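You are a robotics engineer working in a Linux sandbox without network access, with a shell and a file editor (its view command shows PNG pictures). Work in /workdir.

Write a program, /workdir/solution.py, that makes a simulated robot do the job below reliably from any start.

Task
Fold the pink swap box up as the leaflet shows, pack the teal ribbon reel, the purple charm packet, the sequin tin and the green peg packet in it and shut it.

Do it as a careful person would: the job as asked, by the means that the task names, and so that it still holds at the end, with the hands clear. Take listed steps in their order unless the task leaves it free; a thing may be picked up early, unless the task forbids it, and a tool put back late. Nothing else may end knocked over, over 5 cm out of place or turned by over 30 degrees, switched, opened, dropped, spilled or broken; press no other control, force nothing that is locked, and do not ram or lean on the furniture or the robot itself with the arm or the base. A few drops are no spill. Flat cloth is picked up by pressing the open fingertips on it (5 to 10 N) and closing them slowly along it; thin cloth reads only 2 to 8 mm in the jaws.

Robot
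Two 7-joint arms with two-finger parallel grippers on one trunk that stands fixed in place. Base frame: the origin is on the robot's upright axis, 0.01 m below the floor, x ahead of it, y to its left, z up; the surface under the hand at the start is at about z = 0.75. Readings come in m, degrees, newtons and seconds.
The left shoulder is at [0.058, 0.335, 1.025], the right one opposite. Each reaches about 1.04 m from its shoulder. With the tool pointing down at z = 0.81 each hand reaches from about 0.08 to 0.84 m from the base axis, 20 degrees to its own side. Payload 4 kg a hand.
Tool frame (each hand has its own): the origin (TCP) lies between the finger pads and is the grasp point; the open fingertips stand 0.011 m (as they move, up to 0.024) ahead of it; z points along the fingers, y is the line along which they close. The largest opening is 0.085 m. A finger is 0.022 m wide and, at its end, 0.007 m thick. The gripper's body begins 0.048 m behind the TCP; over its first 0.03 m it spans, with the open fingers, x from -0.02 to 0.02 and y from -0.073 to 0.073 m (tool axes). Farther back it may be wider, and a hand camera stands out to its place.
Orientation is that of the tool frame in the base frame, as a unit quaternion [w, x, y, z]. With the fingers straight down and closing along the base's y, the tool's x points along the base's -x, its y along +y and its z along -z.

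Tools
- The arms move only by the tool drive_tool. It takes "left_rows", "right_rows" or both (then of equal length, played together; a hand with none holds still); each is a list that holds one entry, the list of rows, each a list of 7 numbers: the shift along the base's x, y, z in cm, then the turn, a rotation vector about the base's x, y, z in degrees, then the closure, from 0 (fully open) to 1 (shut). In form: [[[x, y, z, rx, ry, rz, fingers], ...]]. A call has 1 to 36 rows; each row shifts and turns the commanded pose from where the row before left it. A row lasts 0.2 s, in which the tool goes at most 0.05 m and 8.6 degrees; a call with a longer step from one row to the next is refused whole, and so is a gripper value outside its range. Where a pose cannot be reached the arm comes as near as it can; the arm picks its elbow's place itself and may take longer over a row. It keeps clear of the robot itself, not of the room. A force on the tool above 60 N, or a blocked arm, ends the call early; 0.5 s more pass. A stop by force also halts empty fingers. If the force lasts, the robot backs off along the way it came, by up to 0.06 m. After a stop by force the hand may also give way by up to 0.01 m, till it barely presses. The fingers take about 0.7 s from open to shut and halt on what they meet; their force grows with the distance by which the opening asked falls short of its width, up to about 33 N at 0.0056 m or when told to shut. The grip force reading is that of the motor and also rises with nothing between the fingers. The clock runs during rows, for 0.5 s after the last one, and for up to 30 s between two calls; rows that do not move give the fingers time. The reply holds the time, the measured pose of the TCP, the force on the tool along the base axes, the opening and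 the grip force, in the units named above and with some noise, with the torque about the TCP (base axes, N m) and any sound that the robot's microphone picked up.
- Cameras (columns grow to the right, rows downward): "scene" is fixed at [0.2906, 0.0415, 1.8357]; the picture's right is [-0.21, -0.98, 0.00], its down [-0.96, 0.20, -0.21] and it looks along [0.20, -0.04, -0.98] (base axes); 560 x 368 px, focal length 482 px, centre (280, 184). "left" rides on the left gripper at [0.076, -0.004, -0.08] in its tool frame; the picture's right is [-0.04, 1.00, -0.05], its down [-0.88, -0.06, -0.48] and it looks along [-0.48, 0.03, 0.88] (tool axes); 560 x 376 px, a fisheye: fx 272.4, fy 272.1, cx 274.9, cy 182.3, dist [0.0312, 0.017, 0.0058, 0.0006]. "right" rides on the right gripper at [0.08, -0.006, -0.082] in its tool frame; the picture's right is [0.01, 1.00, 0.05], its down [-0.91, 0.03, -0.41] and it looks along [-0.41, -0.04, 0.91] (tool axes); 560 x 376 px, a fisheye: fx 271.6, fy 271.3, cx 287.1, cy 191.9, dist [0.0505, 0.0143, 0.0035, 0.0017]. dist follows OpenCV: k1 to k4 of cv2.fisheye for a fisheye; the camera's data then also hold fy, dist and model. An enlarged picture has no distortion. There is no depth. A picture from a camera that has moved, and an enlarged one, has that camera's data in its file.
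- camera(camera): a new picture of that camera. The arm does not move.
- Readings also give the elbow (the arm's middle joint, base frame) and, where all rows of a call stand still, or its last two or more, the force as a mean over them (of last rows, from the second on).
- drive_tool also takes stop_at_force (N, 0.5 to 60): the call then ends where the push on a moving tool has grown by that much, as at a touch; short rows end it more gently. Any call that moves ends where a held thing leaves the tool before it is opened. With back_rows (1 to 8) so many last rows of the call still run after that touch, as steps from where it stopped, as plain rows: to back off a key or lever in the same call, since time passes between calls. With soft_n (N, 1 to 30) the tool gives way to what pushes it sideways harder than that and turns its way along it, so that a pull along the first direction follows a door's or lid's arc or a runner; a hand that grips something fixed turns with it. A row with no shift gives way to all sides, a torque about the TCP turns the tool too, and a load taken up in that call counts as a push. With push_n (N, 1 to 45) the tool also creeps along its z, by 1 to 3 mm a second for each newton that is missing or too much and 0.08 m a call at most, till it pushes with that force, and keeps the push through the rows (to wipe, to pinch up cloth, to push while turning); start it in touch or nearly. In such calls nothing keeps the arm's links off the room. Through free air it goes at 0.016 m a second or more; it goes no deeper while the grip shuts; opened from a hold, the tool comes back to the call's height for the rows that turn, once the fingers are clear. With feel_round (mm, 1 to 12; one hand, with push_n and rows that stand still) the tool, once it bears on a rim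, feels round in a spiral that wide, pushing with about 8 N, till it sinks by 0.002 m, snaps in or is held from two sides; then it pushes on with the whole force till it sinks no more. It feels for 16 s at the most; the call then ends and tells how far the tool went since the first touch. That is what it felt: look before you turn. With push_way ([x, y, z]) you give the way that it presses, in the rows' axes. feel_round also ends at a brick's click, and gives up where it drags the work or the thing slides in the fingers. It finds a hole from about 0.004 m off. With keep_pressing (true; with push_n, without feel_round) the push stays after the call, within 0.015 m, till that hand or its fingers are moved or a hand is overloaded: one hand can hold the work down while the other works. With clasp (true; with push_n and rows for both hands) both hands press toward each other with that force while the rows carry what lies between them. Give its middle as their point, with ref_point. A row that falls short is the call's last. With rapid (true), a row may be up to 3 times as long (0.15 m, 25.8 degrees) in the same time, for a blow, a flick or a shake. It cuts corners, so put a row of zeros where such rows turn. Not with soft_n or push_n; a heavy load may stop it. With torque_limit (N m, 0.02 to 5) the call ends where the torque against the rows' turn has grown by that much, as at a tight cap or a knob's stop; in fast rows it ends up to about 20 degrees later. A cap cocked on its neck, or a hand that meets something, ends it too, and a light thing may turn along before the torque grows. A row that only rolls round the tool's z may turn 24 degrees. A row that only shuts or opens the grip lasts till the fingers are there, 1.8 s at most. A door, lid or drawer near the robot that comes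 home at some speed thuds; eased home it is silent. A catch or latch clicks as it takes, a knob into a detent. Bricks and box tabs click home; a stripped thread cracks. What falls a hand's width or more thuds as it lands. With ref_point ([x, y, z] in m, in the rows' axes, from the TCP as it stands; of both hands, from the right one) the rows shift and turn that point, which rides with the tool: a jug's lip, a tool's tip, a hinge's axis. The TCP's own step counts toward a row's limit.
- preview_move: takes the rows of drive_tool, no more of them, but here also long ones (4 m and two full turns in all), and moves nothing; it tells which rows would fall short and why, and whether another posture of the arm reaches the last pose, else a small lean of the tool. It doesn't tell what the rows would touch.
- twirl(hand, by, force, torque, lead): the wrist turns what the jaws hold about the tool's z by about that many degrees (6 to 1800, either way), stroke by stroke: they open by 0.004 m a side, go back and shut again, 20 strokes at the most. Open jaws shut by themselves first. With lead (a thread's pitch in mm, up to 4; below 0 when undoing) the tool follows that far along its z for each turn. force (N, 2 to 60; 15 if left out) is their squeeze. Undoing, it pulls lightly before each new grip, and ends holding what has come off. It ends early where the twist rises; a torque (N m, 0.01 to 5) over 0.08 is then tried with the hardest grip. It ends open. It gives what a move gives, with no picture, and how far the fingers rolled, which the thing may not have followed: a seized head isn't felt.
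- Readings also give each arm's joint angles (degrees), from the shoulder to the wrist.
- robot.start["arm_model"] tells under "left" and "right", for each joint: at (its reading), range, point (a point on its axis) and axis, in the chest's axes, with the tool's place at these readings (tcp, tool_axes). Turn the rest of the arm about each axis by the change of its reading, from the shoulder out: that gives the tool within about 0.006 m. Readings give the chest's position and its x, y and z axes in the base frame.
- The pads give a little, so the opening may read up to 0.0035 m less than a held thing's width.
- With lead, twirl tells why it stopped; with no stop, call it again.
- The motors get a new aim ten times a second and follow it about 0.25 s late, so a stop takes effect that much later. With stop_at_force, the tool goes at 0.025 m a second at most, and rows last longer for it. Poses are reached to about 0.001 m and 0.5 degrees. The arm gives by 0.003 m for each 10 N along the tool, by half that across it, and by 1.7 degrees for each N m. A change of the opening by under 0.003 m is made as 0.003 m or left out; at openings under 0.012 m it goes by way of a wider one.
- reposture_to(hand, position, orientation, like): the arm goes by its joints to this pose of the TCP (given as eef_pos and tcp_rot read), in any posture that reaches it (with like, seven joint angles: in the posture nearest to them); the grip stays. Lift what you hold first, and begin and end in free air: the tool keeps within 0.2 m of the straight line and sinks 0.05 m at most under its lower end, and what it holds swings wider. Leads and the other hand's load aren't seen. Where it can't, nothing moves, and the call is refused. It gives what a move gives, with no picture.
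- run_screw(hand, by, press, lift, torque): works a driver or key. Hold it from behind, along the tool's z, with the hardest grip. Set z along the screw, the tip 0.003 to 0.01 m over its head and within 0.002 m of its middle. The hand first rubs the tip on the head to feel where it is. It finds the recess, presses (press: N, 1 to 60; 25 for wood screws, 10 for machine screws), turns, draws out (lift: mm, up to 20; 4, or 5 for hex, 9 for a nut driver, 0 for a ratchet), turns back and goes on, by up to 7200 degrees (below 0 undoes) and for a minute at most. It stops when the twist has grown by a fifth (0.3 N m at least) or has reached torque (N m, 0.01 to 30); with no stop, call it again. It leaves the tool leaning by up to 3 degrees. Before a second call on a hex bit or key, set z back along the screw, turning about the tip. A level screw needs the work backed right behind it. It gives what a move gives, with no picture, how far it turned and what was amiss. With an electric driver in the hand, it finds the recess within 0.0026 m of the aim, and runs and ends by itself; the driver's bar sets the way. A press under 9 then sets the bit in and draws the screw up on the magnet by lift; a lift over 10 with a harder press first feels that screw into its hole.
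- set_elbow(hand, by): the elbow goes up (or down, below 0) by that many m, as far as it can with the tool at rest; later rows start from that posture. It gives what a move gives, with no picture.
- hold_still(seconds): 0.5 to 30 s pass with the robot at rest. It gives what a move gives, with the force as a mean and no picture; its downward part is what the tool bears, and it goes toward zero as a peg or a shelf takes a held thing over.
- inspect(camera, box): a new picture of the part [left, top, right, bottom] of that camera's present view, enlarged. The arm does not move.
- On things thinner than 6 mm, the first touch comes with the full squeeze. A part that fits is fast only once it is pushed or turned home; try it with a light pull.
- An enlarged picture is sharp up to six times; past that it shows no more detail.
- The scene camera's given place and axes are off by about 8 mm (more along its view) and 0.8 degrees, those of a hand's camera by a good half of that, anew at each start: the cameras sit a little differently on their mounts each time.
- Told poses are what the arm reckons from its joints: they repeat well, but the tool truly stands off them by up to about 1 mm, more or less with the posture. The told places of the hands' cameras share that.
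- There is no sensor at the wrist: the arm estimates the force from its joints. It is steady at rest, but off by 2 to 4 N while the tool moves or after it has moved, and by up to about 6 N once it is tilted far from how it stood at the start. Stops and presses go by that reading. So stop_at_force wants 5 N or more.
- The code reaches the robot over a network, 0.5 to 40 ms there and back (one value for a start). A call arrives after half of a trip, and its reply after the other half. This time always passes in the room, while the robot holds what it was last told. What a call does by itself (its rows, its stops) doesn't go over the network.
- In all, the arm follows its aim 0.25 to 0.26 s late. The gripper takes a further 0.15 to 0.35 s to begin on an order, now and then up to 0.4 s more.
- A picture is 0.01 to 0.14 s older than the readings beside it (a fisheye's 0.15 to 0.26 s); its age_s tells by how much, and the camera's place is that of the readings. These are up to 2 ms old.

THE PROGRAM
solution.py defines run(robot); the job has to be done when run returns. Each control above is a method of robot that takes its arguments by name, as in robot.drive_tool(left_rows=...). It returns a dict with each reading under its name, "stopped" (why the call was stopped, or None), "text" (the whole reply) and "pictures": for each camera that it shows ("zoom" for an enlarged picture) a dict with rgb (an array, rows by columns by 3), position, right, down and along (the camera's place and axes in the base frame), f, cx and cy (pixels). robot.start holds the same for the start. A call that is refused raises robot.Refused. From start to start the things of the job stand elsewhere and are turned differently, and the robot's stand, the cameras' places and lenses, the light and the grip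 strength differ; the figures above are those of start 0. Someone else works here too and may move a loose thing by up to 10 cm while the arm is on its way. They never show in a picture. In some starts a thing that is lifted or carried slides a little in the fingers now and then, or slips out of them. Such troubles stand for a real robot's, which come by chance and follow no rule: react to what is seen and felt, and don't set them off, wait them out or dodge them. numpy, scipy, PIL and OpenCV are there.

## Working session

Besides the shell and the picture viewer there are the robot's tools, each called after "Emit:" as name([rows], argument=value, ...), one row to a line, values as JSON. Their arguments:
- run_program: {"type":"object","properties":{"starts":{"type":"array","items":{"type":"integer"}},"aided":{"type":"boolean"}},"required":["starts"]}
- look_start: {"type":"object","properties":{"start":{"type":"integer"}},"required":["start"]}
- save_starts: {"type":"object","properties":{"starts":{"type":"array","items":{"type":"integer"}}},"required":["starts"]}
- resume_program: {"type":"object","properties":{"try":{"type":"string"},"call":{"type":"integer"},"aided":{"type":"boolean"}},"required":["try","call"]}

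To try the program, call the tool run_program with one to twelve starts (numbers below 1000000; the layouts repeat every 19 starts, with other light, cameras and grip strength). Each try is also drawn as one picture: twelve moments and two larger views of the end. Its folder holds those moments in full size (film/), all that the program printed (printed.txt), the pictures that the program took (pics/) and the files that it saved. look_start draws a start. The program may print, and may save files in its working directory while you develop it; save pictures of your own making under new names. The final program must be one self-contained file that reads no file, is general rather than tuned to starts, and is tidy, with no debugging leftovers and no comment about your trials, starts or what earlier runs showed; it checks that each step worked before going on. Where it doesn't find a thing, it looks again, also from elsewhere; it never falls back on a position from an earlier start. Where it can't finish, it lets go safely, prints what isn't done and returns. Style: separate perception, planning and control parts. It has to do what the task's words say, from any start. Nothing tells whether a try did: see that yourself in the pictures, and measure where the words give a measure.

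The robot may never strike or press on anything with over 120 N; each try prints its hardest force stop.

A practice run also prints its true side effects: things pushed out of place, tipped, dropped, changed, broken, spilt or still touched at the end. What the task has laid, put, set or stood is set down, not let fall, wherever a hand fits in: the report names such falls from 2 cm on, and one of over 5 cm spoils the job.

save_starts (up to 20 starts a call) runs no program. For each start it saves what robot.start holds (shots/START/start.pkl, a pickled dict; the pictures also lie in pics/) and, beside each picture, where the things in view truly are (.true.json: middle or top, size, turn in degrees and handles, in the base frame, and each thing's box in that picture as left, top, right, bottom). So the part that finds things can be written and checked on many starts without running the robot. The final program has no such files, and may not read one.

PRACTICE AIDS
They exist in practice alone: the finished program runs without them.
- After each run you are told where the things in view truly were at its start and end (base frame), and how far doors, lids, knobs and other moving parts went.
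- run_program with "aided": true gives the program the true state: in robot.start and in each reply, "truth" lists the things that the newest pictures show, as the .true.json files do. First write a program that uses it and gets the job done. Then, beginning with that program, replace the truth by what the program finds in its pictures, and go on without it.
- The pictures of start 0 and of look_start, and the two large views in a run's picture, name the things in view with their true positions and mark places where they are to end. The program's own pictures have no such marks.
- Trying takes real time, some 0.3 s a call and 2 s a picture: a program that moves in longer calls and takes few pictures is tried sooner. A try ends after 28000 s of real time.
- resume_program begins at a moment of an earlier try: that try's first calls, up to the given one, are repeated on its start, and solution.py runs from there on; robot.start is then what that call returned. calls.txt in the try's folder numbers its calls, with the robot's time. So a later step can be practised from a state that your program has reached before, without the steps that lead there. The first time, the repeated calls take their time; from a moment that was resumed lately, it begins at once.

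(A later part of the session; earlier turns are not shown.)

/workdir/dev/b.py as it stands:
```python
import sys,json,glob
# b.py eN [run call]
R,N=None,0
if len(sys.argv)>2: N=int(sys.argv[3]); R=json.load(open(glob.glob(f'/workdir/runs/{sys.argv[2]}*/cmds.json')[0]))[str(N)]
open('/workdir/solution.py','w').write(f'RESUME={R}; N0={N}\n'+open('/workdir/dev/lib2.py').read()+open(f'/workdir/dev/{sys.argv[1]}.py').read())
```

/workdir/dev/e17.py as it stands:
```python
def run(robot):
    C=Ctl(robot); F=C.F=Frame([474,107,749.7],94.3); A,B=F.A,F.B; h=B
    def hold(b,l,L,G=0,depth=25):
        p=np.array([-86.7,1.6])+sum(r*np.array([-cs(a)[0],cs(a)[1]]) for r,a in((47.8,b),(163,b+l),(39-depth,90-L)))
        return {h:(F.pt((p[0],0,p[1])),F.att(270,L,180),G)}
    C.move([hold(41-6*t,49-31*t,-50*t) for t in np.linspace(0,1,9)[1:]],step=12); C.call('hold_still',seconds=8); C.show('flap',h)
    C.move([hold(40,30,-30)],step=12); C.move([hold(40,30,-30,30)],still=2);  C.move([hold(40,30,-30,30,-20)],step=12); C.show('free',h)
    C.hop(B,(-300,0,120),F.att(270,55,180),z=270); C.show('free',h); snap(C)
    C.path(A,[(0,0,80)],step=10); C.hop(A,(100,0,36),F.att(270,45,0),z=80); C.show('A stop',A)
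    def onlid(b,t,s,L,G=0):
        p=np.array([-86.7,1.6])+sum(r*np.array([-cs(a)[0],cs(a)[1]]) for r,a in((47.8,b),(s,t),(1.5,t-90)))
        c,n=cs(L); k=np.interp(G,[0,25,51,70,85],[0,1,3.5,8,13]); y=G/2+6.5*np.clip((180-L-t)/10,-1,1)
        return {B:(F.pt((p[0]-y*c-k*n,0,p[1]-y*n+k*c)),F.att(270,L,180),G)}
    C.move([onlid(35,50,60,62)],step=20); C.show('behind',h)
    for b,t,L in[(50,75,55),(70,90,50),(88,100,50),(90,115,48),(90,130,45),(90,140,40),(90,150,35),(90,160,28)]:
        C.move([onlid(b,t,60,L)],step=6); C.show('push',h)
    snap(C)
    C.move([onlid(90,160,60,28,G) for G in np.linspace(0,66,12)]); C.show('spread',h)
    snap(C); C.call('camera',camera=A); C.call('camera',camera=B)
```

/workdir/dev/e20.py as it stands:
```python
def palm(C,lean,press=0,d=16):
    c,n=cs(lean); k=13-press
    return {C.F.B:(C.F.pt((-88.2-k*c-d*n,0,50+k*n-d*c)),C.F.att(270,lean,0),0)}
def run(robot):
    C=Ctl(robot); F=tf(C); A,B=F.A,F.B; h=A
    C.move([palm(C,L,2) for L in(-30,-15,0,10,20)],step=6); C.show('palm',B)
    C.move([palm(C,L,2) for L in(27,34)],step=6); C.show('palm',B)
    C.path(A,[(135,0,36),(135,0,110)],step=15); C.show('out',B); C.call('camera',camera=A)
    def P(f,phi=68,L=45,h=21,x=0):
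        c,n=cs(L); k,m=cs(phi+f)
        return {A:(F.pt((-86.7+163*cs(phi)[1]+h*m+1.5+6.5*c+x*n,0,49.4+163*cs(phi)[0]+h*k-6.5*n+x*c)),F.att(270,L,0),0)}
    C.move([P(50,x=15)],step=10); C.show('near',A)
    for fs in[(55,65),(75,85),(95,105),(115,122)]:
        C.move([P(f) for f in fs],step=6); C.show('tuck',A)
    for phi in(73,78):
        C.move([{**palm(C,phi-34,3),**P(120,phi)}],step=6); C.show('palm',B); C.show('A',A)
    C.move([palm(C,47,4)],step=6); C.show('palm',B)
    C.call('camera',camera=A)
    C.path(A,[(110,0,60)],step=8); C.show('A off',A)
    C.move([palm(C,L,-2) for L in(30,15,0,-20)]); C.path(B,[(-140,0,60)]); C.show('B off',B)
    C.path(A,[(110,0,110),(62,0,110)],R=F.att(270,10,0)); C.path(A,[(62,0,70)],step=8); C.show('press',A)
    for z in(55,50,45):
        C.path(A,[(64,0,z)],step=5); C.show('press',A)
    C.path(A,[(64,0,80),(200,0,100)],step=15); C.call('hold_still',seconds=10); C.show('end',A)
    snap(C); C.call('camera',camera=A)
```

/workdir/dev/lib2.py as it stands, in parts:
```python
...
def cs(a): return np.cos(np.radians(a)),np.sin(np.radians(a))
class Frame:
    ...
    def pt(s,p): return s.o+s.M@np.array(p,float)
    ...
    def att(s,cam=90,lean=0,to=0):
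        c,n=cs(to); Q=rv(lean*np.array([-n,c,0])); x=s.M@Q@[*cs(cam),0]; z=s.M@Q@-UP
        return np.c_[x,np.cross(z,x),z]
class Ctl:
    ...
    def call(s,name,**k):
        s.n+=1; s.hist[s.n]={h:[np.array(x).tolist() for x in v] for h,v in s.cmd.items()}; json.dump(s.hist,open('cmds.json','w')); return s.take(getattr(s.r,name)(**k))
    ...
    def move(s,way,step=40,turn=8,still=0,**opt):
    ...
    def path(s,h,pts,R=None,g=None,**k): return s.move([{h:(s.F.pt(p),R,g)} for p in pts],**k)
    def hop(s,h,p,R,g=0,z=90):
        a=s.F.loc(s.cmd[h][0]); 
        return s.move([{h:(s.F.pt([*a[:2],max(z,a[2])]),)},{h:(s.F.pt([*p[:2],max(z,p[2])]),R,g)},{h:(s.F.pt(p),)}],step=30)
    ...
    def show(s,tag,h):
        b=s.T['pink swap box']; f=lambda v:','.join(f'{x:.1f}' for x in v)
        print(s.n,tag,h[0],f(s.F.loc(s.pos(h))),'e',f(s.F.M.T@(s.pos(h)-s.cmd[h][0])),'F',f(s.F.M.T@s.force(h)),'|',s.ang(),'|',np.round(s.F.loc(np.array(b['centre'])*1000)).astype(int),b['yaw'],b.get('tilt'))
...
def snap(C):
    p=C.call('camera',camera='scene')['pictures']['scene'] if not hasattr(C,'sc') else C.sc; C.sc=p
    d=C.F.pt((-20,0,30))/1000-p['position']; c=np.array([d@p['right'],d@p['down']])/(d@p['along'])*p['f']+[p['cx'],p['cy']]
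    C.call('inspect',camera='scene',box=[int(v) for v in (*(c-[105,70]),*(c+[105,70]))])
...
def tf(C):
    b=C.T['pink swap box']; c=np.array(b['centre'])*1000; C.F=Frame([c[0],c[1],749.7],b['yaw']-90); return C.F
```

```bash
cd /workdir && python3 - <<'EOF'
s=open('/workdir/dev/e20.py').read()
a=s.index('    C=Ctl(robot)'); b=s.index('    C.move([palm(C,L,2) for L in(-30')
s=s[:a]+'''    C=Ctl(robot); F=C.F=Frame([474,107,749.7],94.3); A,B=F.A,F.B; h=B
    def hold(b,l,L,G=0,depth=25):
        p=np.array([-86.7,1.6])+sum(r*np.array([-cs(a)[0],cs(a)[1]]) for r,a in((47.8,b),(163,b+l),(39-depth,90-L)))
        return {h:(F.pt((p[0],0,p[1])),F.att(270,L,180),G)}
    C.move([hold(41-29*t,49-37*t,-48*t) for t in np.linspace(0,1,9)[1:]],step=15); C.call('hold_still',seconds=8); C.show('flap',h)
    C.move([hold(12+53*t,12,-48) for t in np.linspace(0,1,9)[1:]],step=20,still=15); C.show('up',h)
    C.move([hold(45,15,-42)],step=12); C.move([hold(45,15,-42,30)],still=2);  C.move([hold(45,15,-42,30,-20)],step=12); C.show('free',h)
    C.hop(B,(-300,0,120),F.att(270,52,180),z=270); C.show('free',h); snap(C)
    C.path(A,[(0,0,80)],step=10); F=tf(C); C.hop(A,(100,0,36),F.att(270,45,0),z=80); C.path(A,[(92,0,34)],step=5); C.show('A stop',A)
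    C.path(B,[(-260,0,50),(-145,0,26)],R=F.att(270,52,180),step=15); C.show('behind',h)
    for p in[(-125,0,29),(-108,0,33),(-95,0,35),(-87,0,35)]:
        C.path(B,[p],step=6); C.show('push',h)
'''+s[b:]
open('/workdir/dev/e21.py','w').write(s)
EOF
python3 dev/b.py e21 035 179
```

```text
(no output)
```

Emit:
resume_program(try="035_start0", call=179, aided=true)

```text
start 0: the program ran to its end; ended at 539 s after 42 calls; force stops 1, the hardest at 63 N; side effects: none; picture: runs/040_start0/film.png
truly, at the start (base frame, m): pink swap box middle [0.48, 0.058, 0.751], turned -176.0 degrees; teal ribbon reel middle [0.595, 0.382, 0.759], turned 146.0 degrees; pink swap box inside top [0.48, 0.057, 0.753], turned -176.0 degrees; purple charm packet middle [0.643, -0.376, 0.759], turned -118.0 degrees; sequin tin middle [0.426, 0.412, 0.76], turned 52.0 degrees; green peg packet middle [0.497, -0.311, 0.758], turned 176.0 degrees; pink swap box wall top middle [0.471, 0.196, 0.751], turned to -0.0 degrees (shut 90.0, open 0.0); pink swap box inner wall middle [0.47, 0.223, 0.751], turned to 0.0 degrees (shut 90.0, open 0.0); pink swap box front wall middle [0.473, 0.169, 0.751], turned to -0.0 degrees (shut 90.0, open 0.0); pink swap box left front ear middle [0.578, 0.177, 0.751], turned to -0.0 degrees (shut 90.0, open 0.0); pink swap box right front ear middle [0.368, 0.164, 0.751], turned to -0.0 degrees (shut 90.0, open 0.0); pink swap box right lid wing middle [0.398, -0.167, 0.751], turned to 0.0 degrees (shut 90.0, open 0.0); pink swap box lid middle [0.493, -0.158, 0.751], turned to 0.0 degrees (shut 90.0, open 0.0); pink swap box left side middle [0.585, 0.065, 0.751], turned to 0.0 degrees (shut 90.0, open 0.0); pink swap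 box lid flap middle [0.5, -0.258, 0.751], turned to 0.0 degrees (shut 90.0, open 0.0); pink swap box right back ear middle [0.382, -0.058, 0.751], turned to 0.0 degrees (shut 90.0, open 0.0)
truly, at the end (base frame, m): pink swap box middle [0.459, 0.228, 0.751], turned -176.0 degrees; teal ribbon reel middle [0.595, 0.382, 0.759], turned 146.0 degrees; pink swap box inside top [0.459, 0.226, 0.753], turned -176.0 degrees; purple charm packet middle [0.643, -0.376, 0.759], turned -118.0 degrees; sequin tin middle [0.426, 0.412, 0.76], turned 52.0 degrees; green peg packet middle [0.451, -0.498, 0.758], turned 168.0 degrees; pink swap box wall top middle [0.453, 0.311, 0.8], turned to 86.3 degrees (shut 90.0, open 0.0); pink swap box inner wall middle [0.453, 0.307, 0.776], turned to 92.8 degrees (shut 90.0, open 0.0); pink swap box front wall middle [0.453, 0.314, 0.776], turned to 89.4 degrees (shut 90.0, open 0.0); pink swap box lid middle [0.472, 0.054, 0.834], turned to 45.4 degrees (shut 90.0, open 0.0); pink swap box left front ear middle [0.505, 0.315, 0.776], turned to 89.6 degrees (shut 90.0, open 0.0); pink swap box lid flap middle [0.474, 0.024, 0.92], turned to 64.6 degrees (shut 90.0, open 0.0); pink swap box right lid wing middle [0.394, 0.063, 0.846], turned to 91.3 degrees (shut 90.0, open 0.0); pink swap box left lid wing middle [0.551, 0.074, 0.846], turned to 80.9 degrees (shut 90.0, open 0.0); pink swap box left side middle [0.541, 0.234, 0.776], turned to 88.9 degrees (shut 90.0, open 0.0); pink swap box right side middle [0.378, 0.222, 0.776], turned to 89.8 degrees (shut 90.0, open 0.0)
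truly, parts that move: pink swap box wall top turns from 90 (shut) to 0 (open) degrees: -0 at the start, -0 to 95.3 on the way, 86.3 at the end; pink swap box inner wall turns from 90 (shut) to 0 (open) degrees: 0 at the start, 0 to 92.8 on the way, 92.8 at the end; pink swap box front wall turns from 90 (shut) to 0 (open) degrees: -0 at the start, -0 to 90.6 on the way, 89.4 at the end; pink swap box left front ear turns from 90 (shut) to 0 (open) degrees: -0 at the start, -0 to 90.9 on the way, 89.6 at the end; pink swap box right front ear turns from 90 (shut) to 0 (open) degrees: -0 at the start, -0 to -0 on the way, -0 at the end; pink swap box right lid wing turns from 90 (shut) to 0 (open) degrees: 0 at the start, 0 to 91.4 on the way, 91.3 at the end; pink swap box lid turns from 90 (shut) to 0 (open) degrees: 0 at the start, 0 to 92 on the way, 45.4 at the end; pink swap box left side turns from 90 (shut) to 0 (open) degrees: 0 at the start, 0 to 89.8 on the way, 88.9 at the end
ll=89 lfear=90 lid=69 rbear=85 | [78  3  1] -176.0 0
   > stops so far: 1, the hardest at 63 N
201 near l 100.1,0.0,107.8 e 0.4,0.0,1.2 F 1.3,0.7,-3.1 | bwall=32 lside=89 lid=61 rside=90 | [97  2  1] -176.0 0
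   > stops so far: 1, the hardest at 63 N
202 tuck l 85.6,-0.3,91.7 e -0.3,-0.3,0.2 F 0.5,2.3,-0.2 |  | [97  2  1] -176.0 0
   > stops so far: 1, the hardest at 63 N
203 tuck l 80.1,-0.5,88.5 e 0.0,-0.5,1.4 F 1.8,0.4,-1.4 | lid=60 rbear=85 | [99  2  1] -176.0 0
   > stops so far: 1, the hardest at 63 N
204 tuck l 73.3,-0.5,85.5 e 0.2,-0.5,0.5 F -0.7,1.4,-1.4 | llwing=81 | [99  2  1] -176.0 0
   > stops so far: 1, the hardest at 63 N
205 tuck l 67.9,-0.3,85.5 e 1.0,-0.3,0.3 F -1.4,-1.1,0.0 | rlwing=91 | [99  2  1] -176.0 0
   > stops so far: 1, the hardest at 63 N
206 palm r -109.3,-1.1,41.2 e -3.3,-1.1,-2.7 F -0.6,0.7,1.8 | bwall=24 fwall=89 lbear=82 lid=72 rbear=83 | [100   2   1] -176.0 0
206 A l 70.4,-0.2,72.2 e -0.2,-0.2,0.2 F -0.8,2.7,-2.3 |  | [100   2   1] -176.0 0
   > stops so far: 1, the hardest at 63 N
207 palm r -109.5,-1.4,42.7 e -3.0,-1.4,-2.7 F -0.3,0.3,3.0 | bwall=17 lbear=78 lid=85 | [100   2   2] -176.0 0
207 A l 72.7,-0.7,59.5 e 0.4,-0.7,0.8 F 0.5,0.2,-1.6 |  | [100   2   2] -176.0 0
   > stops so far: 1, the hardest at 63 N
208 palm r -109.6,-1.2,42.7 e -3.6,-1.2,-2.9 F -1.0,0.9,1.9 | bwall=13 lid=92 rbear=84 | [100   3   1] -176.0 0
   > stops so far: 1, the hardest at 63 N
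210 A off l 110.2,-0.4,61.5 e 0.2,-0.4,1.5 F 2.1,1.3,-3.3 | lfear=90 | [100   3   1] -176.0 0
   > stops so far: 1, the hardest at 63 N
   > stops so far: 1, the hardest at 63 N
212 B off r -143.0,0.2,65.6 e -3.0,0.2,5.6 F 1.7,-2.5,0.3 | lid=45 lflap=65 rbear=83 | [119   3   1] -176.0 0
   > stops so far: 1, the hardest at 63 N
   > stops so far: 1, the hardest at 63 N
214 press l 62.2,-0.1,71.1 e 0.2,-0.1,1.1 F 0.9,-0.2,-2.2 | bwall=14 llwing=81 rlwing=91 | [119   3   1] -176.0 0
   > stops so far: 1, the hardest at 63 N
215 press l 63.9,-1.0,55.9 e -0.1,-1.0,0.9 F -0.5,-0.4,-1.9 |  | [119   3   1] -176.0 0
   > stops so far: 1, the hardest at 63 N
216 press l 63.5,-0.6,51.2 e -0.5,-0.6,1.2 F 1.1,-1.3,-2.1 |  | [119   3   1] -176.0 0
   > stops so far: 1, the hardest at 63 N
217 press l 64.2,-1.3,46.5 e 0.2,-1.3,1.5 F 1.9,0.9,-2.6 | iwall=93 | [119   3   1] -176.0 0
   > stops so far: 1, the hardest at 63 N
   > stops so far: 1, the hardest at 63 N
219 end l 200.4,-1.4,101.3 e 0.4,-1.4,1.3 F 1.1,-0.5,-1.7 | fwall=89 lfear=90 rlwing=91 | [119   3   1] -176.0 0
```

```bash
cd /workdir && head -40 runs/040_start0/printed.txt | cut -c1-260 && ls dev runs | head -100
```

```text
181 flap r -271.0,-2.4,85.1 e 1.0,-2.4,-2.1 F -2.4,0.2,2.7 | fwall=90 iwall=85 lfear=90 llwing=84 lside=90 lid=27 lflap=111 rlwing=91 rside=90 wtop=94 | [0 1 1] -176.0 0
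182 up r -131.5,-2.3,210.8 e 1.6,-2.3,-2.3 F 0.8,1.2,-1.3 | iwall=84 lbear=86 lid=41 lflap=54 rbear=86 wtop=95 | [-1  1  4] -176.0 2
185 free r -160.6,-1.8,217.9 e 1.9,-1.8,-2.5 F 0.6,0.8,1.1 | bwall=12 fwall=89 lbear=78 lflap=65 rbear=83 | [-1  1  1] -176.0 0
186 free r -297.7,-1.5,118.7 e 2.3,-1.5,-1.3 F 1.8,-3.3,0.3 |  | [-1  1  1] -176.0 0
191 A stop l 92.9,-1.6,32.5 e 0.9,-1.6,-1.5 F 0.1,0.6,1.5 | llwing=84 lid=36 rlwing=91 | [0 0 1] -176.0 0
192 behind r -143.1,-2.2,23.6 e 1.9,-2.2,-2.4 F 1.3,-3.7,-1.1 | bwall=13 lbear=78 lid=57 rbear=83 | [2 1 1] -176.0 0
193 push r -127.5,-3.6,26.2 e -2.5,-3.6,-2.8 F -3.7,-3.7,0.5 | bwall=16 fwall=90 iwall=85 lfear=91 lid=90 wtop=94 | [5 0 1] -176.0 0
194 push r -118.4,-6.4,29.9 e -10.4,-6.4,-3.1 F -16.4,-3.1,3.3 | bwall=20 fwall=91 iwall=89 lbear=79 llwing=82 lid=88 rbear=88 wtop=90 | [12 -3  1] -175.0 0
195 push r -111.5,-8.3,33.7 e -16.5,-8.3,-1.3 F -25.8,-3.0,7.7 | bwall=25 iwall=92 lbear=81 lid=85 wtop=87 | [17 -4  1] -175.0 0
196 push r -106.9,-9.4,36.3 e -19.9,-9.4,1.3 F -32.1,-2.8,15.2 | bwall=30 lbear=82 llwing=81 lid=82 | [19 -5  2] -175.0 0
   > stops so far: 1, the hardest at 63 N
   > stopped in row 10 (right hand): the force on the tool passed its limit at 63 N (the readings are from after the stop); the commanded pose is now the m
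197 palm r -118.7,-13.4,53.8 e 0.0,0.0,0.0 F -0.4,0.7,1.0 | bwall=37 fwall=89 lbear=84 lfear=90 lid=77 rbear=86 | [20 -5  1] -174.0 0
   > stops so far: 1, the hardest at 63 N
198 palm r -120.8,-11.7,62.2 e -14.5,-11.7,19.3 F -30.5,0.4,35.5 | bwall=38 fwall=91 iwall=93 lfear=91 rbear=89 wtop=86 | [30 -4  1] -176.0 0
   > stops so far: 1, the hardest at 63 N
199 out r -109.3,-1.2,40.5 e -3.0,-1.2,-2.4 F -1.0,0.5,0.4 | bwall=36 fwall=89 lfear=90 lid=69 rbear=85 | [78  3  1] -176.0 0
   > stops so far: 1, the hardest at 63 N
201 near l 100.1,0.0,107.8 e 0.4,0.0,1.2 F 1.3,0.7,-3.1 | bwall=32 lside=89 lid=61 rside=90 | [97  2  1] -176.0 0
   > stops so far: 1, the hardest at 63 N
202 tuck l 85.6,-0.3,91.7 e -0.3,-0.3,0.2 F 0.5,2.3,-0.2 |  | [97  2  1] -176.0 0
   > stops so far: 1, the hardest at 63 N
203 tuck l 80.1,-0.5,88.5 e 0.0,-0.5,1.4 F 1.8,0.4,-1.4 | lid=60 rbear=85 | [99  2  1] -176.0 0
   > stops so far: 1, the hardest at 63 N
204 tuck l 73.3,-0.5,85.5 e 0.2,-0.5,0.5 F -0.7,1.4,-1.4 | llwing=81 | [99  2  1] -176.0 0
   > stops so far: 1, the hardest at 63 N
205 tuck l 67.9,-0.3,85.5 e 1.0,-0.3,0.3 F -1.4,-1.1,0.0 | rlwing=91 | [99  2  1] -176.0 0
   > stops so far: 1, the hardest at 63 N
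206 palm r -109.3,-1.1,41.2 e -3.3,-1.1,-2.7 F -0.6,0.7,1.8 | bwall=24 fwall=89 lbear=82 lid=72 rbear=83 | [100   2   1] -176.0 0
206 A l 70.4,-0.2,72.2 e -0.2,-0.2,0.2 F -0.8,2.7,-2.3 |  | [100   2   1] -176.0 0
   > stops so far: 1, the hardest at 63 N
207 palm r -109.5,-1.4,42.7 e -3.0,-1.4,-2.7 F -0.3,0.3,3.0 | bwall=17 lbear=78 lid=85 | [100   2   2] -176.0 0
207 A l 72.7,-0.7,59.5 e 0.4,-0.7,0.8 F 0.5,0.2,-1.6 |  | [100   2   2] -176.0 0
   > stops so far: 1, the hardest at 63 N
208 palm r -109.6,-1.2,42.7 e -3.6,-1.2,-2.9 F -1.0,0.9,1.9 | bwall=13 lid=92 rbear=84 | [100   3   1] -176.0 0
   > stops so far: 1, the hardest at 63 N
210 A off l 110.2,-0.4,61.5 e 0.2,-0.4,1.5 F 2.1,1.3,-3.3 | lfear=90 | [100   3   1] -176.0 0
   > stops so far: 1, the hardest at 63 N
   > stops so far: 1, the hardest at 63 N
212 B off r -143.0,0.2,65.6 e -3.0,0.2,5.6 F 1.7,-2.5,0.3 | lid=45 lflap=65 rbear=83 | [119   3   1] -176.0 0
dev:
b.py
cam.py
e1.py
e10.py
e11.py
e12.py
e13.py
e14.py
e15.py
e16.py
e17.py
e18.py
e19.py
e2.py
e20.py
e21.py
e3.py
e4.py
e5.py
e6.py
e7.py
e8.py
e9.py
e9_front_ok.py
geo.py
last.sh
lib0.py
lib1.py
lib2.py
mont.py

runs:
002_start5
003_start0
004_start0
005_start0
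006_start0
007_start0
008_start0
009_start0
010_start0
011_start0
012_start0
013_start0
014_start0
015_start0
017_start0
017_start19
017_start38
018_start0
019_start0
020_start0
021_start0
022_start0
023_start0
024_start0
025_start0
026_start0
027_start0
028_start0
029_start0
030_start0
031_start0
032_start0
033_start0
034_start11
034_start12
034_start17
034_start3
034_start4
034_start8
035_start0
036_start0
037_start0
038_start0
039_start0
040_start0
```

```bash
cd /workdir && cat dev/lib2.py && cat dev/b.py && cat dev/e21.py
```

```text
import numpy as np, json, time, pickle
from scipy.spatial.transform import Rotation as Rot
HANDS=('left','right'); UP=np.array([0,0,1.])
def rv(v): return Rot.from_rotvec(np.radians(v)).as_matrix()
def cs(a): return np.cos(np.radians(a)),np.sin(np.radians(a))
class Frame:
    def __init__(s,o,yaw):
        c,n=cs(yaw); s.o=np.array(o,float); s.side=np.sign(n); s.M=np.array([[c,n,0],[-n*s.side,c*s.side,0],[0,0,1]]).T
        s.A,s.B=HANDS if s.side>0 else HANDS[::-1]
    def pt(s,p): return s.o+s.M@np.array(p,float)
    def loc(s,p): return s.M.T@(p-s.o)
    def att(s,cam=90,lean=0,to=0):
        c,n=cs(to); Q=rv(lean*np.array([-n,c,0])); x=s.M@Q@[*cs(cam),0]; z=s.M@Q@-UP
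        return np.c_[x,np.cross(z,x),z]
class Ctl:
    def __init__(s,robot):
        s.r=robot; s.n=N0; s.log=[]; s.T={}; s.take(robot.start)
        s.cmd={h:[s.pos(h),s.rot(h),s.last[h+'_finger_gap']*1000] for h in HANDS}; s.hist={}
        if RESUME: s.cmd={h:[np.array(v[0]),np.array(v[1]),v[2]] for h,v in RESUME.items()}
    def pos(s,h): return np.array(s.last[h+'_eef_pos'])*1000+s.rot(h)[:,2]*24
    def rot(s,h): q=s.last[h+'_tcp_rot']; return Rot.from_quat([*q[1:],q[0]]).as_matrix()
    def force(s,h): return np.array(s.last.get(h+'_mean force',s.last[h+'_contact_force']))
    def take(s,r):
        if 'left_eef_pos' in r: s.last=r
        s.new={t['name'].replace('pink swap box ',''):t for t in r.get('truth') or []}
        for l in r['text'].split('\n'):
            if not l.startswith(('left_','right_','time_s','chest','left joints','right joints')) and 'as was asked' not in l and 'cx and cy' not in l and l and l!='taken': print('   >',l[:150 if 'as was asked' not in l else 18])
        s.T.update(s.new); return r
    def call(s,name,**k):
        s.n+=1; s.hist[s.n]={h:[np.array(x).tolist() for x in v] for h,v in s.cmd.items()}; json.dump(s.hist,open('cmds.json','w')); return s.take(getattr(s.r,name)(**k))
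    def sync(s,h): s.cmd[h][0]=s.pos(h)
    def move(s,way,step=40,turn=8,still=0,**opt):
        hs=[h for h in HANDS if any(h in w for w in way)]; rows={h:[] for h in hs}
        for w in way:
            tg={h:[(c if t is None else t) for c,t in zip(s.cmd[h],(list(w.get(h,[]))+[None]*3)[:3])] for h in hs}
            d={h:(np.array(tg[h][0])-s.cmd[h][0],np.degrees(Rot.from_matrix(tg[h][1]@s.cmd[h][1].T).as_rotvec())) for h in hs}
            n=max(1,max(int(np.ceil(max(np.linalg.norm(a)/w.get('step',step),np.linalg.norm(b)/turn)-1e-6)) for a,b in d.values()))
            for h in hs:
                R=s.cmd[h][1]
                for i in range(n):
                    R2=rv(d[h][1]/n)@R; dp=d[h][0]/n-24*(R2-R)[:,2]; R=R2
                    rows[h].append([*map(float,dp/10),*map(float,d[h][1]/n),float(np.clip(1-tg[h][2]/85,0,1))])
                s.cmd[h]=[np.array(tg[h][0]),tg[h][1],tg[h][2]]
        for h in hs: rows[h]+=[[0.]*6+[rows[h][-1][6]]]*still
        for i in range(0,len(rows[hs[0]]),36):
            r=s.call('drive_tool',**{h+'_rows':[rows[h][i:i+36]] for h in hs},**opt)
            if r['stopped']:
                for h in HANDS: s.sync(h)
                break
            if i+36>=len(rows[hs[0]]):
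                for h in HANDS: s.log.append((h,r[h+'_joint angles'],s.pos(h)-s.cmd[h][0],Rot.from_matrix(s.rot(h)@s.cmd[h][1].T).as_rotvec(),s.force(h),r[h+'_ft_torque']))
                pickle.dump(s.log,open('log.pkl','wb'))
        return r
    def go(s,h,p=None,R=None,g=None,**k): return s.move([{h:(p,R,g)}],**k)
    def path(s,h,pts,R=None,g=None,**k): return s.move([{h:(s.F.pt(p),R,g)} for p in pts],**k)
    def hop(s,h,p,R,g=0,z=90):
        a=s.F.loc(s.cmd[h][0]); 
        return s.move([{h:(s.F.pt([*a[:2],max(z,a[2])]),)},{h:(s.F.pt([*p[:2],max(z,p[2])]),R,g)},{h:(s.F.pt(p),)}],step=30)
    def ang(s):
        a=s.ang0().split(); o=getattr(s,'oa',[]); s.oa=a; return ' '.join(x for x in a if x not in o)
    def ang0(s): return ' '.join(f"{''.join(w[0] for w in n.split()[:-1])+n.split()[-1]}={t['now']:.0f}" for n,t in sorted(s.new.items()) if 'now' in t and abs(t['now'])>0.9)
    def show(s,tag,h):
        b=s.T['pink swap box']; f=lambda v:','.join(f'{x:.1f}' for x in v)
        print(s.n,tag,h[0],f(s.F.loc(s.pos(h))),'e',f(s.F.M.T@(s.pos(h)-s.cmd[h][0])),'F',f(s.F.M.T@s.force(h)),'|',s.ang(),'|',np.round(s.F.loc(np.array(b['centre'])*1000)).astype(int),b['yaw'],b.get('tilt'))
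def pin(C,h,p,R,z=90,over=18):
    C.hop(h,(*p,14),R,z=z)
    C.path(h,[(*p,6-over)],step=4,still=2)
    C.go(h,C.cmd[h][0]+C.force(h)*[.55,.55,0],still=2); C.show('pin',h)
def lift(C,h,hinge,to,width,R,half,z=90,top=48):
    hinge=np.array([*hinge,1.6]); out=np.array([*cs(to),0.])
    arc=lambda r,a,dz=0: hinge+(half+r*cs(a)[0])*out+(r*cs(a)[1]+dz)*UP
    C.hop(h,arc(width+5,0,8),R,z=z)
    C.path(h,[arc(width+5,0,-3),arc(width,0,-3),arc(width-13,0,-5)],step=3,still=1); C.show('edge',h)
    C.path(h,[arc(width-13,a,-1) for a in range(0,top+1,4)],step=4); C.show('lifted',h)
    C.path(h,[arc(width+8,top-10),arc(width+12,top/2),arc(width+10,0,3)],step=8)
    return arc
def raise_panel(C,h,hinge,to,width,cam,final,hold,z=90,half=11):
  for k in range(3):
    arc=lift(C,h,hinge,to,width,C.F.att(cam,2,to),half,z); C.show('off',h)
    C.path(h,[arc(width+2,0),arc(width-8,0)]+[arc(width-11,a) for a in np.linspace(10,final,17)],step=7)
    if C.pos(h)[2]-C.cmd[h][0][2]>2.3: break
    C.show('missed',h)
  C.call('hold_still',seconds=hold); C.show('over',h)
  C.path(h,[arc(width-11,a) for a in np.linspace(final,60,7)],step=12); C.show('rest',h)
def ear(C,h,su,sv,R,final,z=90):
    def P(a,r=36,off=14.5): c,n=cs(a); return (su*(83.2+r*c+off*n),sv*(85-r*n+off*c),15)
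    C.hop(h,P(-35,off=30),R,z=z)
    C.path(h,[P(a) for a in np.linspace(-35,final,19)],step=8,still=5); C.show('ear over',h)
    C.path(h,[P(a) for a in np.linspace(final,55,8)],step=12); C.show('ear rest',h)
def home(C):
    for h,s in zip(HANDS,(1,-1)):
        C.call('reposture_to',hand=h,position=[0.45,s*0.33,1.0],orientation=[0,1,0,0],like=[0,15,0,95,0,70,0])
        C.cmd[h][:2]=C.pos(h),C.rot(h)
def snap(C):
    p=C.call('camera',camera='scene')['pictures']['scene'] if not hasattr(C,'sc') else C.sc; C.sc=p
    d=C.F.pt((-20,0,30))/1000-p['position']; c=np.array([d@p['right'],d@p['down']])/(d@p['along'])*p['f']+[p['cx'],p['cy']]
    C.call('inspect',camera='scene',box=[int(v) for v in (*(c-[105,70]),*(c+[105,70]))])
def front(C,h):
    F=C.F
    lift(C,h,(137,0),0,49.5,F.att(270,3,0),6.5,z=40,top=81); C.show('off',h)
    L=40; c,n=cs(L); R=F.att(270,L,0)
    off=np.array([6.5*c,0,-6.5*n])
    arc=lambda r,a,z=1.6: np.array((85+r*cs(a)[0],0,z+r*cs(a)[1]))+off
    C.path(h,[arc(112,0,14)],R=R)
    C.path(h,[arc(82,0,12)],step=6); C.show('under',h)
    for a0 in(10,30,70):
        C.path(h,[arc(np.interp(a,[5,30],[82,72]),a) for a in range(a0,min(a0*2+10,103),4)],step=8); C.show('up',h)
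    return arc
def jaw(C,u,z,L,G):
    c,n=cs(L); b=np.interp(G,[0,25,51,70,85],[0,1,3.5,8,13])
    return C.F.pt((u+G/2*c-b*n,0,z-G/2*n-b*c)),C.F.att(270,L,0),G
def jawd(C,u,z,L,G,d):
    c,n=cs(L); b=np.interp(G,[0,25,51,70,85],[0,1,3.5,8,13])
    return C.F.pt((u+d*(-G/2*c-b*n),0,z+G/2*n-b*c)),C.F.att(270,L,90-90*d),G
def tf(C):
    b=C.T['pink swap box']; c=np.array(b['centre'])*1000; C.F=Frame([c[0],c[1],749.7],b['yaw']-90); return C.F
import sys,json,glob
# b.py eN [run call]
R,N=None,0
if len(sys.argv)>2: N=int(sys.argv[3]); R=json.load(open(glob.glob(f'/workdir/runs/{sys.argv[2]}*/cmds.json')[0]))[str(N)]
open('/workdir/solution.py','w').write(f'RESUME={R}; N0={N}\n'+open('/workdir/dev/lib2.py').read()+open(f'/workdir/dev/{sys.argv[1]}.py').read())
def palm(C,lean,press=0,d=16):
    c,n=cs(lean); k=13-press
    return {C.F.B:(C.F.pt((-88.2-k*c-d*n,0,50+k*n-d*c)),C.F.att(270,lean,0),0)}
def run(robot):
    C=Ctl(robot); F=C.F=Frame([474,107,749.7],94.3); A,B=F.A,F.B; h=B
    def hold(b,l,L,G=0,depth=25):
        p=np.array([-86.7,1.6])+sum(r*np.array([-cs(a)[0],cs(a)[1]]) for r,a in((47.8,b),(163,b+l),(39-depth,90-L)))
        return {h:(F.pt((p[0],0,p[1])),F.att(270,L,180),G)}
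    C.move([hold(41-29*t,49-37*t,-48*t) for t in np.linspace(0,1,9)[1:]],step=15); C.call('hold_still',seconds=8); C.show('flap',h)
    C.move([hold(12+53*t,12,-48) for t in np.linspace(0,1,9)[1:]],step=20,still=15); C.show('up',h)
    C.move([hold(45,15,-42)],step=12); C.move([hold(45,15,-42,30)],still=2);  C.move([hold(45,15,-42,30,-20)],step=12); C.show('free',h)
    C.hop(B,(-300,0,120),F.att(270,52,180),z=270); C.show('free',h); snap(C)
    C.path(A,[(0,0,80)],step=10); F=tf(C); C.hop(A,(100,0,36),F.att(270,45,0),z=80); C.path(A,[(92,0,34)],step=5); C.show('A stop',A)
    C.path(B,[(-260,0,50),(-145,0,26)],R=F.att(270,52,180),step=15); C.show('behind',h)
    for p in[(-125,0,29),(-108,0,33),(-95,0,35),(-87,0,35)]:
        C.path(B,[p],step=6); C.show('push',h)
    C.move([palm(C,L,2) for L in(-30,-15,0,10,20)],step=6); C.show('palm',B)
    C.move([palm(C,L,2) for L in(27,34)],step=6); C.show('palm',B)
    C.path(A,[(135,0,36),(135,0,110)],step=15); C.show('out',B); C.call('camera',camera=A)
    def P(f,phi=68,L=45,h=21,x=0):
        c,n=cs(L); k,m=cs(phi+f)
        return {A:(F.pt((-86.7+163*cs(phi)[1]+h*m+1.5+6.5*c+x*n,0,49.4+163*cs(phi)[0]+h*k-6.5*n+x*c)),F.att(270,L,0),0)}
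    C.move([P(50,x=15)],step=10); C.show('near',A)
    for fs in[(55,65),(75,85),(95,105),(115,122)]:
        C.move([P(f) for f in fs],step=6); C.show('tuck',A)
    for phi in(73,78):
        C.move([{**palm(C,phi-34,3),**P(120,phi)}],step=6); C.show('palm',B); C.show('A',A)
    C.move([palm(C,47,4)],step=6); C.show('palm',B)
    C.call('camera',camera=A)
    C.path(A,[(110,0,60)],step=8); C.show('A off',A)
    C.move([palm(C,L,-2) for L in(30,15,0,-20)]); C.path(B,[(-140,0,60)]); C.show('B off',B)
    C.path(A,[(110,0,110),(62,0,110)],R=F.att(270,10,0)); C.path(A,[(62,0,70)],step=8); C.show('press',A)
    for z in(55,50,45):
        C.path(A,[(64,0,z)],step=5); C.show('press',A)
    C.path(A,[(64,0,80),(200,0,100)],step=15); C.call('hold_still',seconds=10); C.show('end',A)
    snap(C); C.call('camera',camera=A)
```

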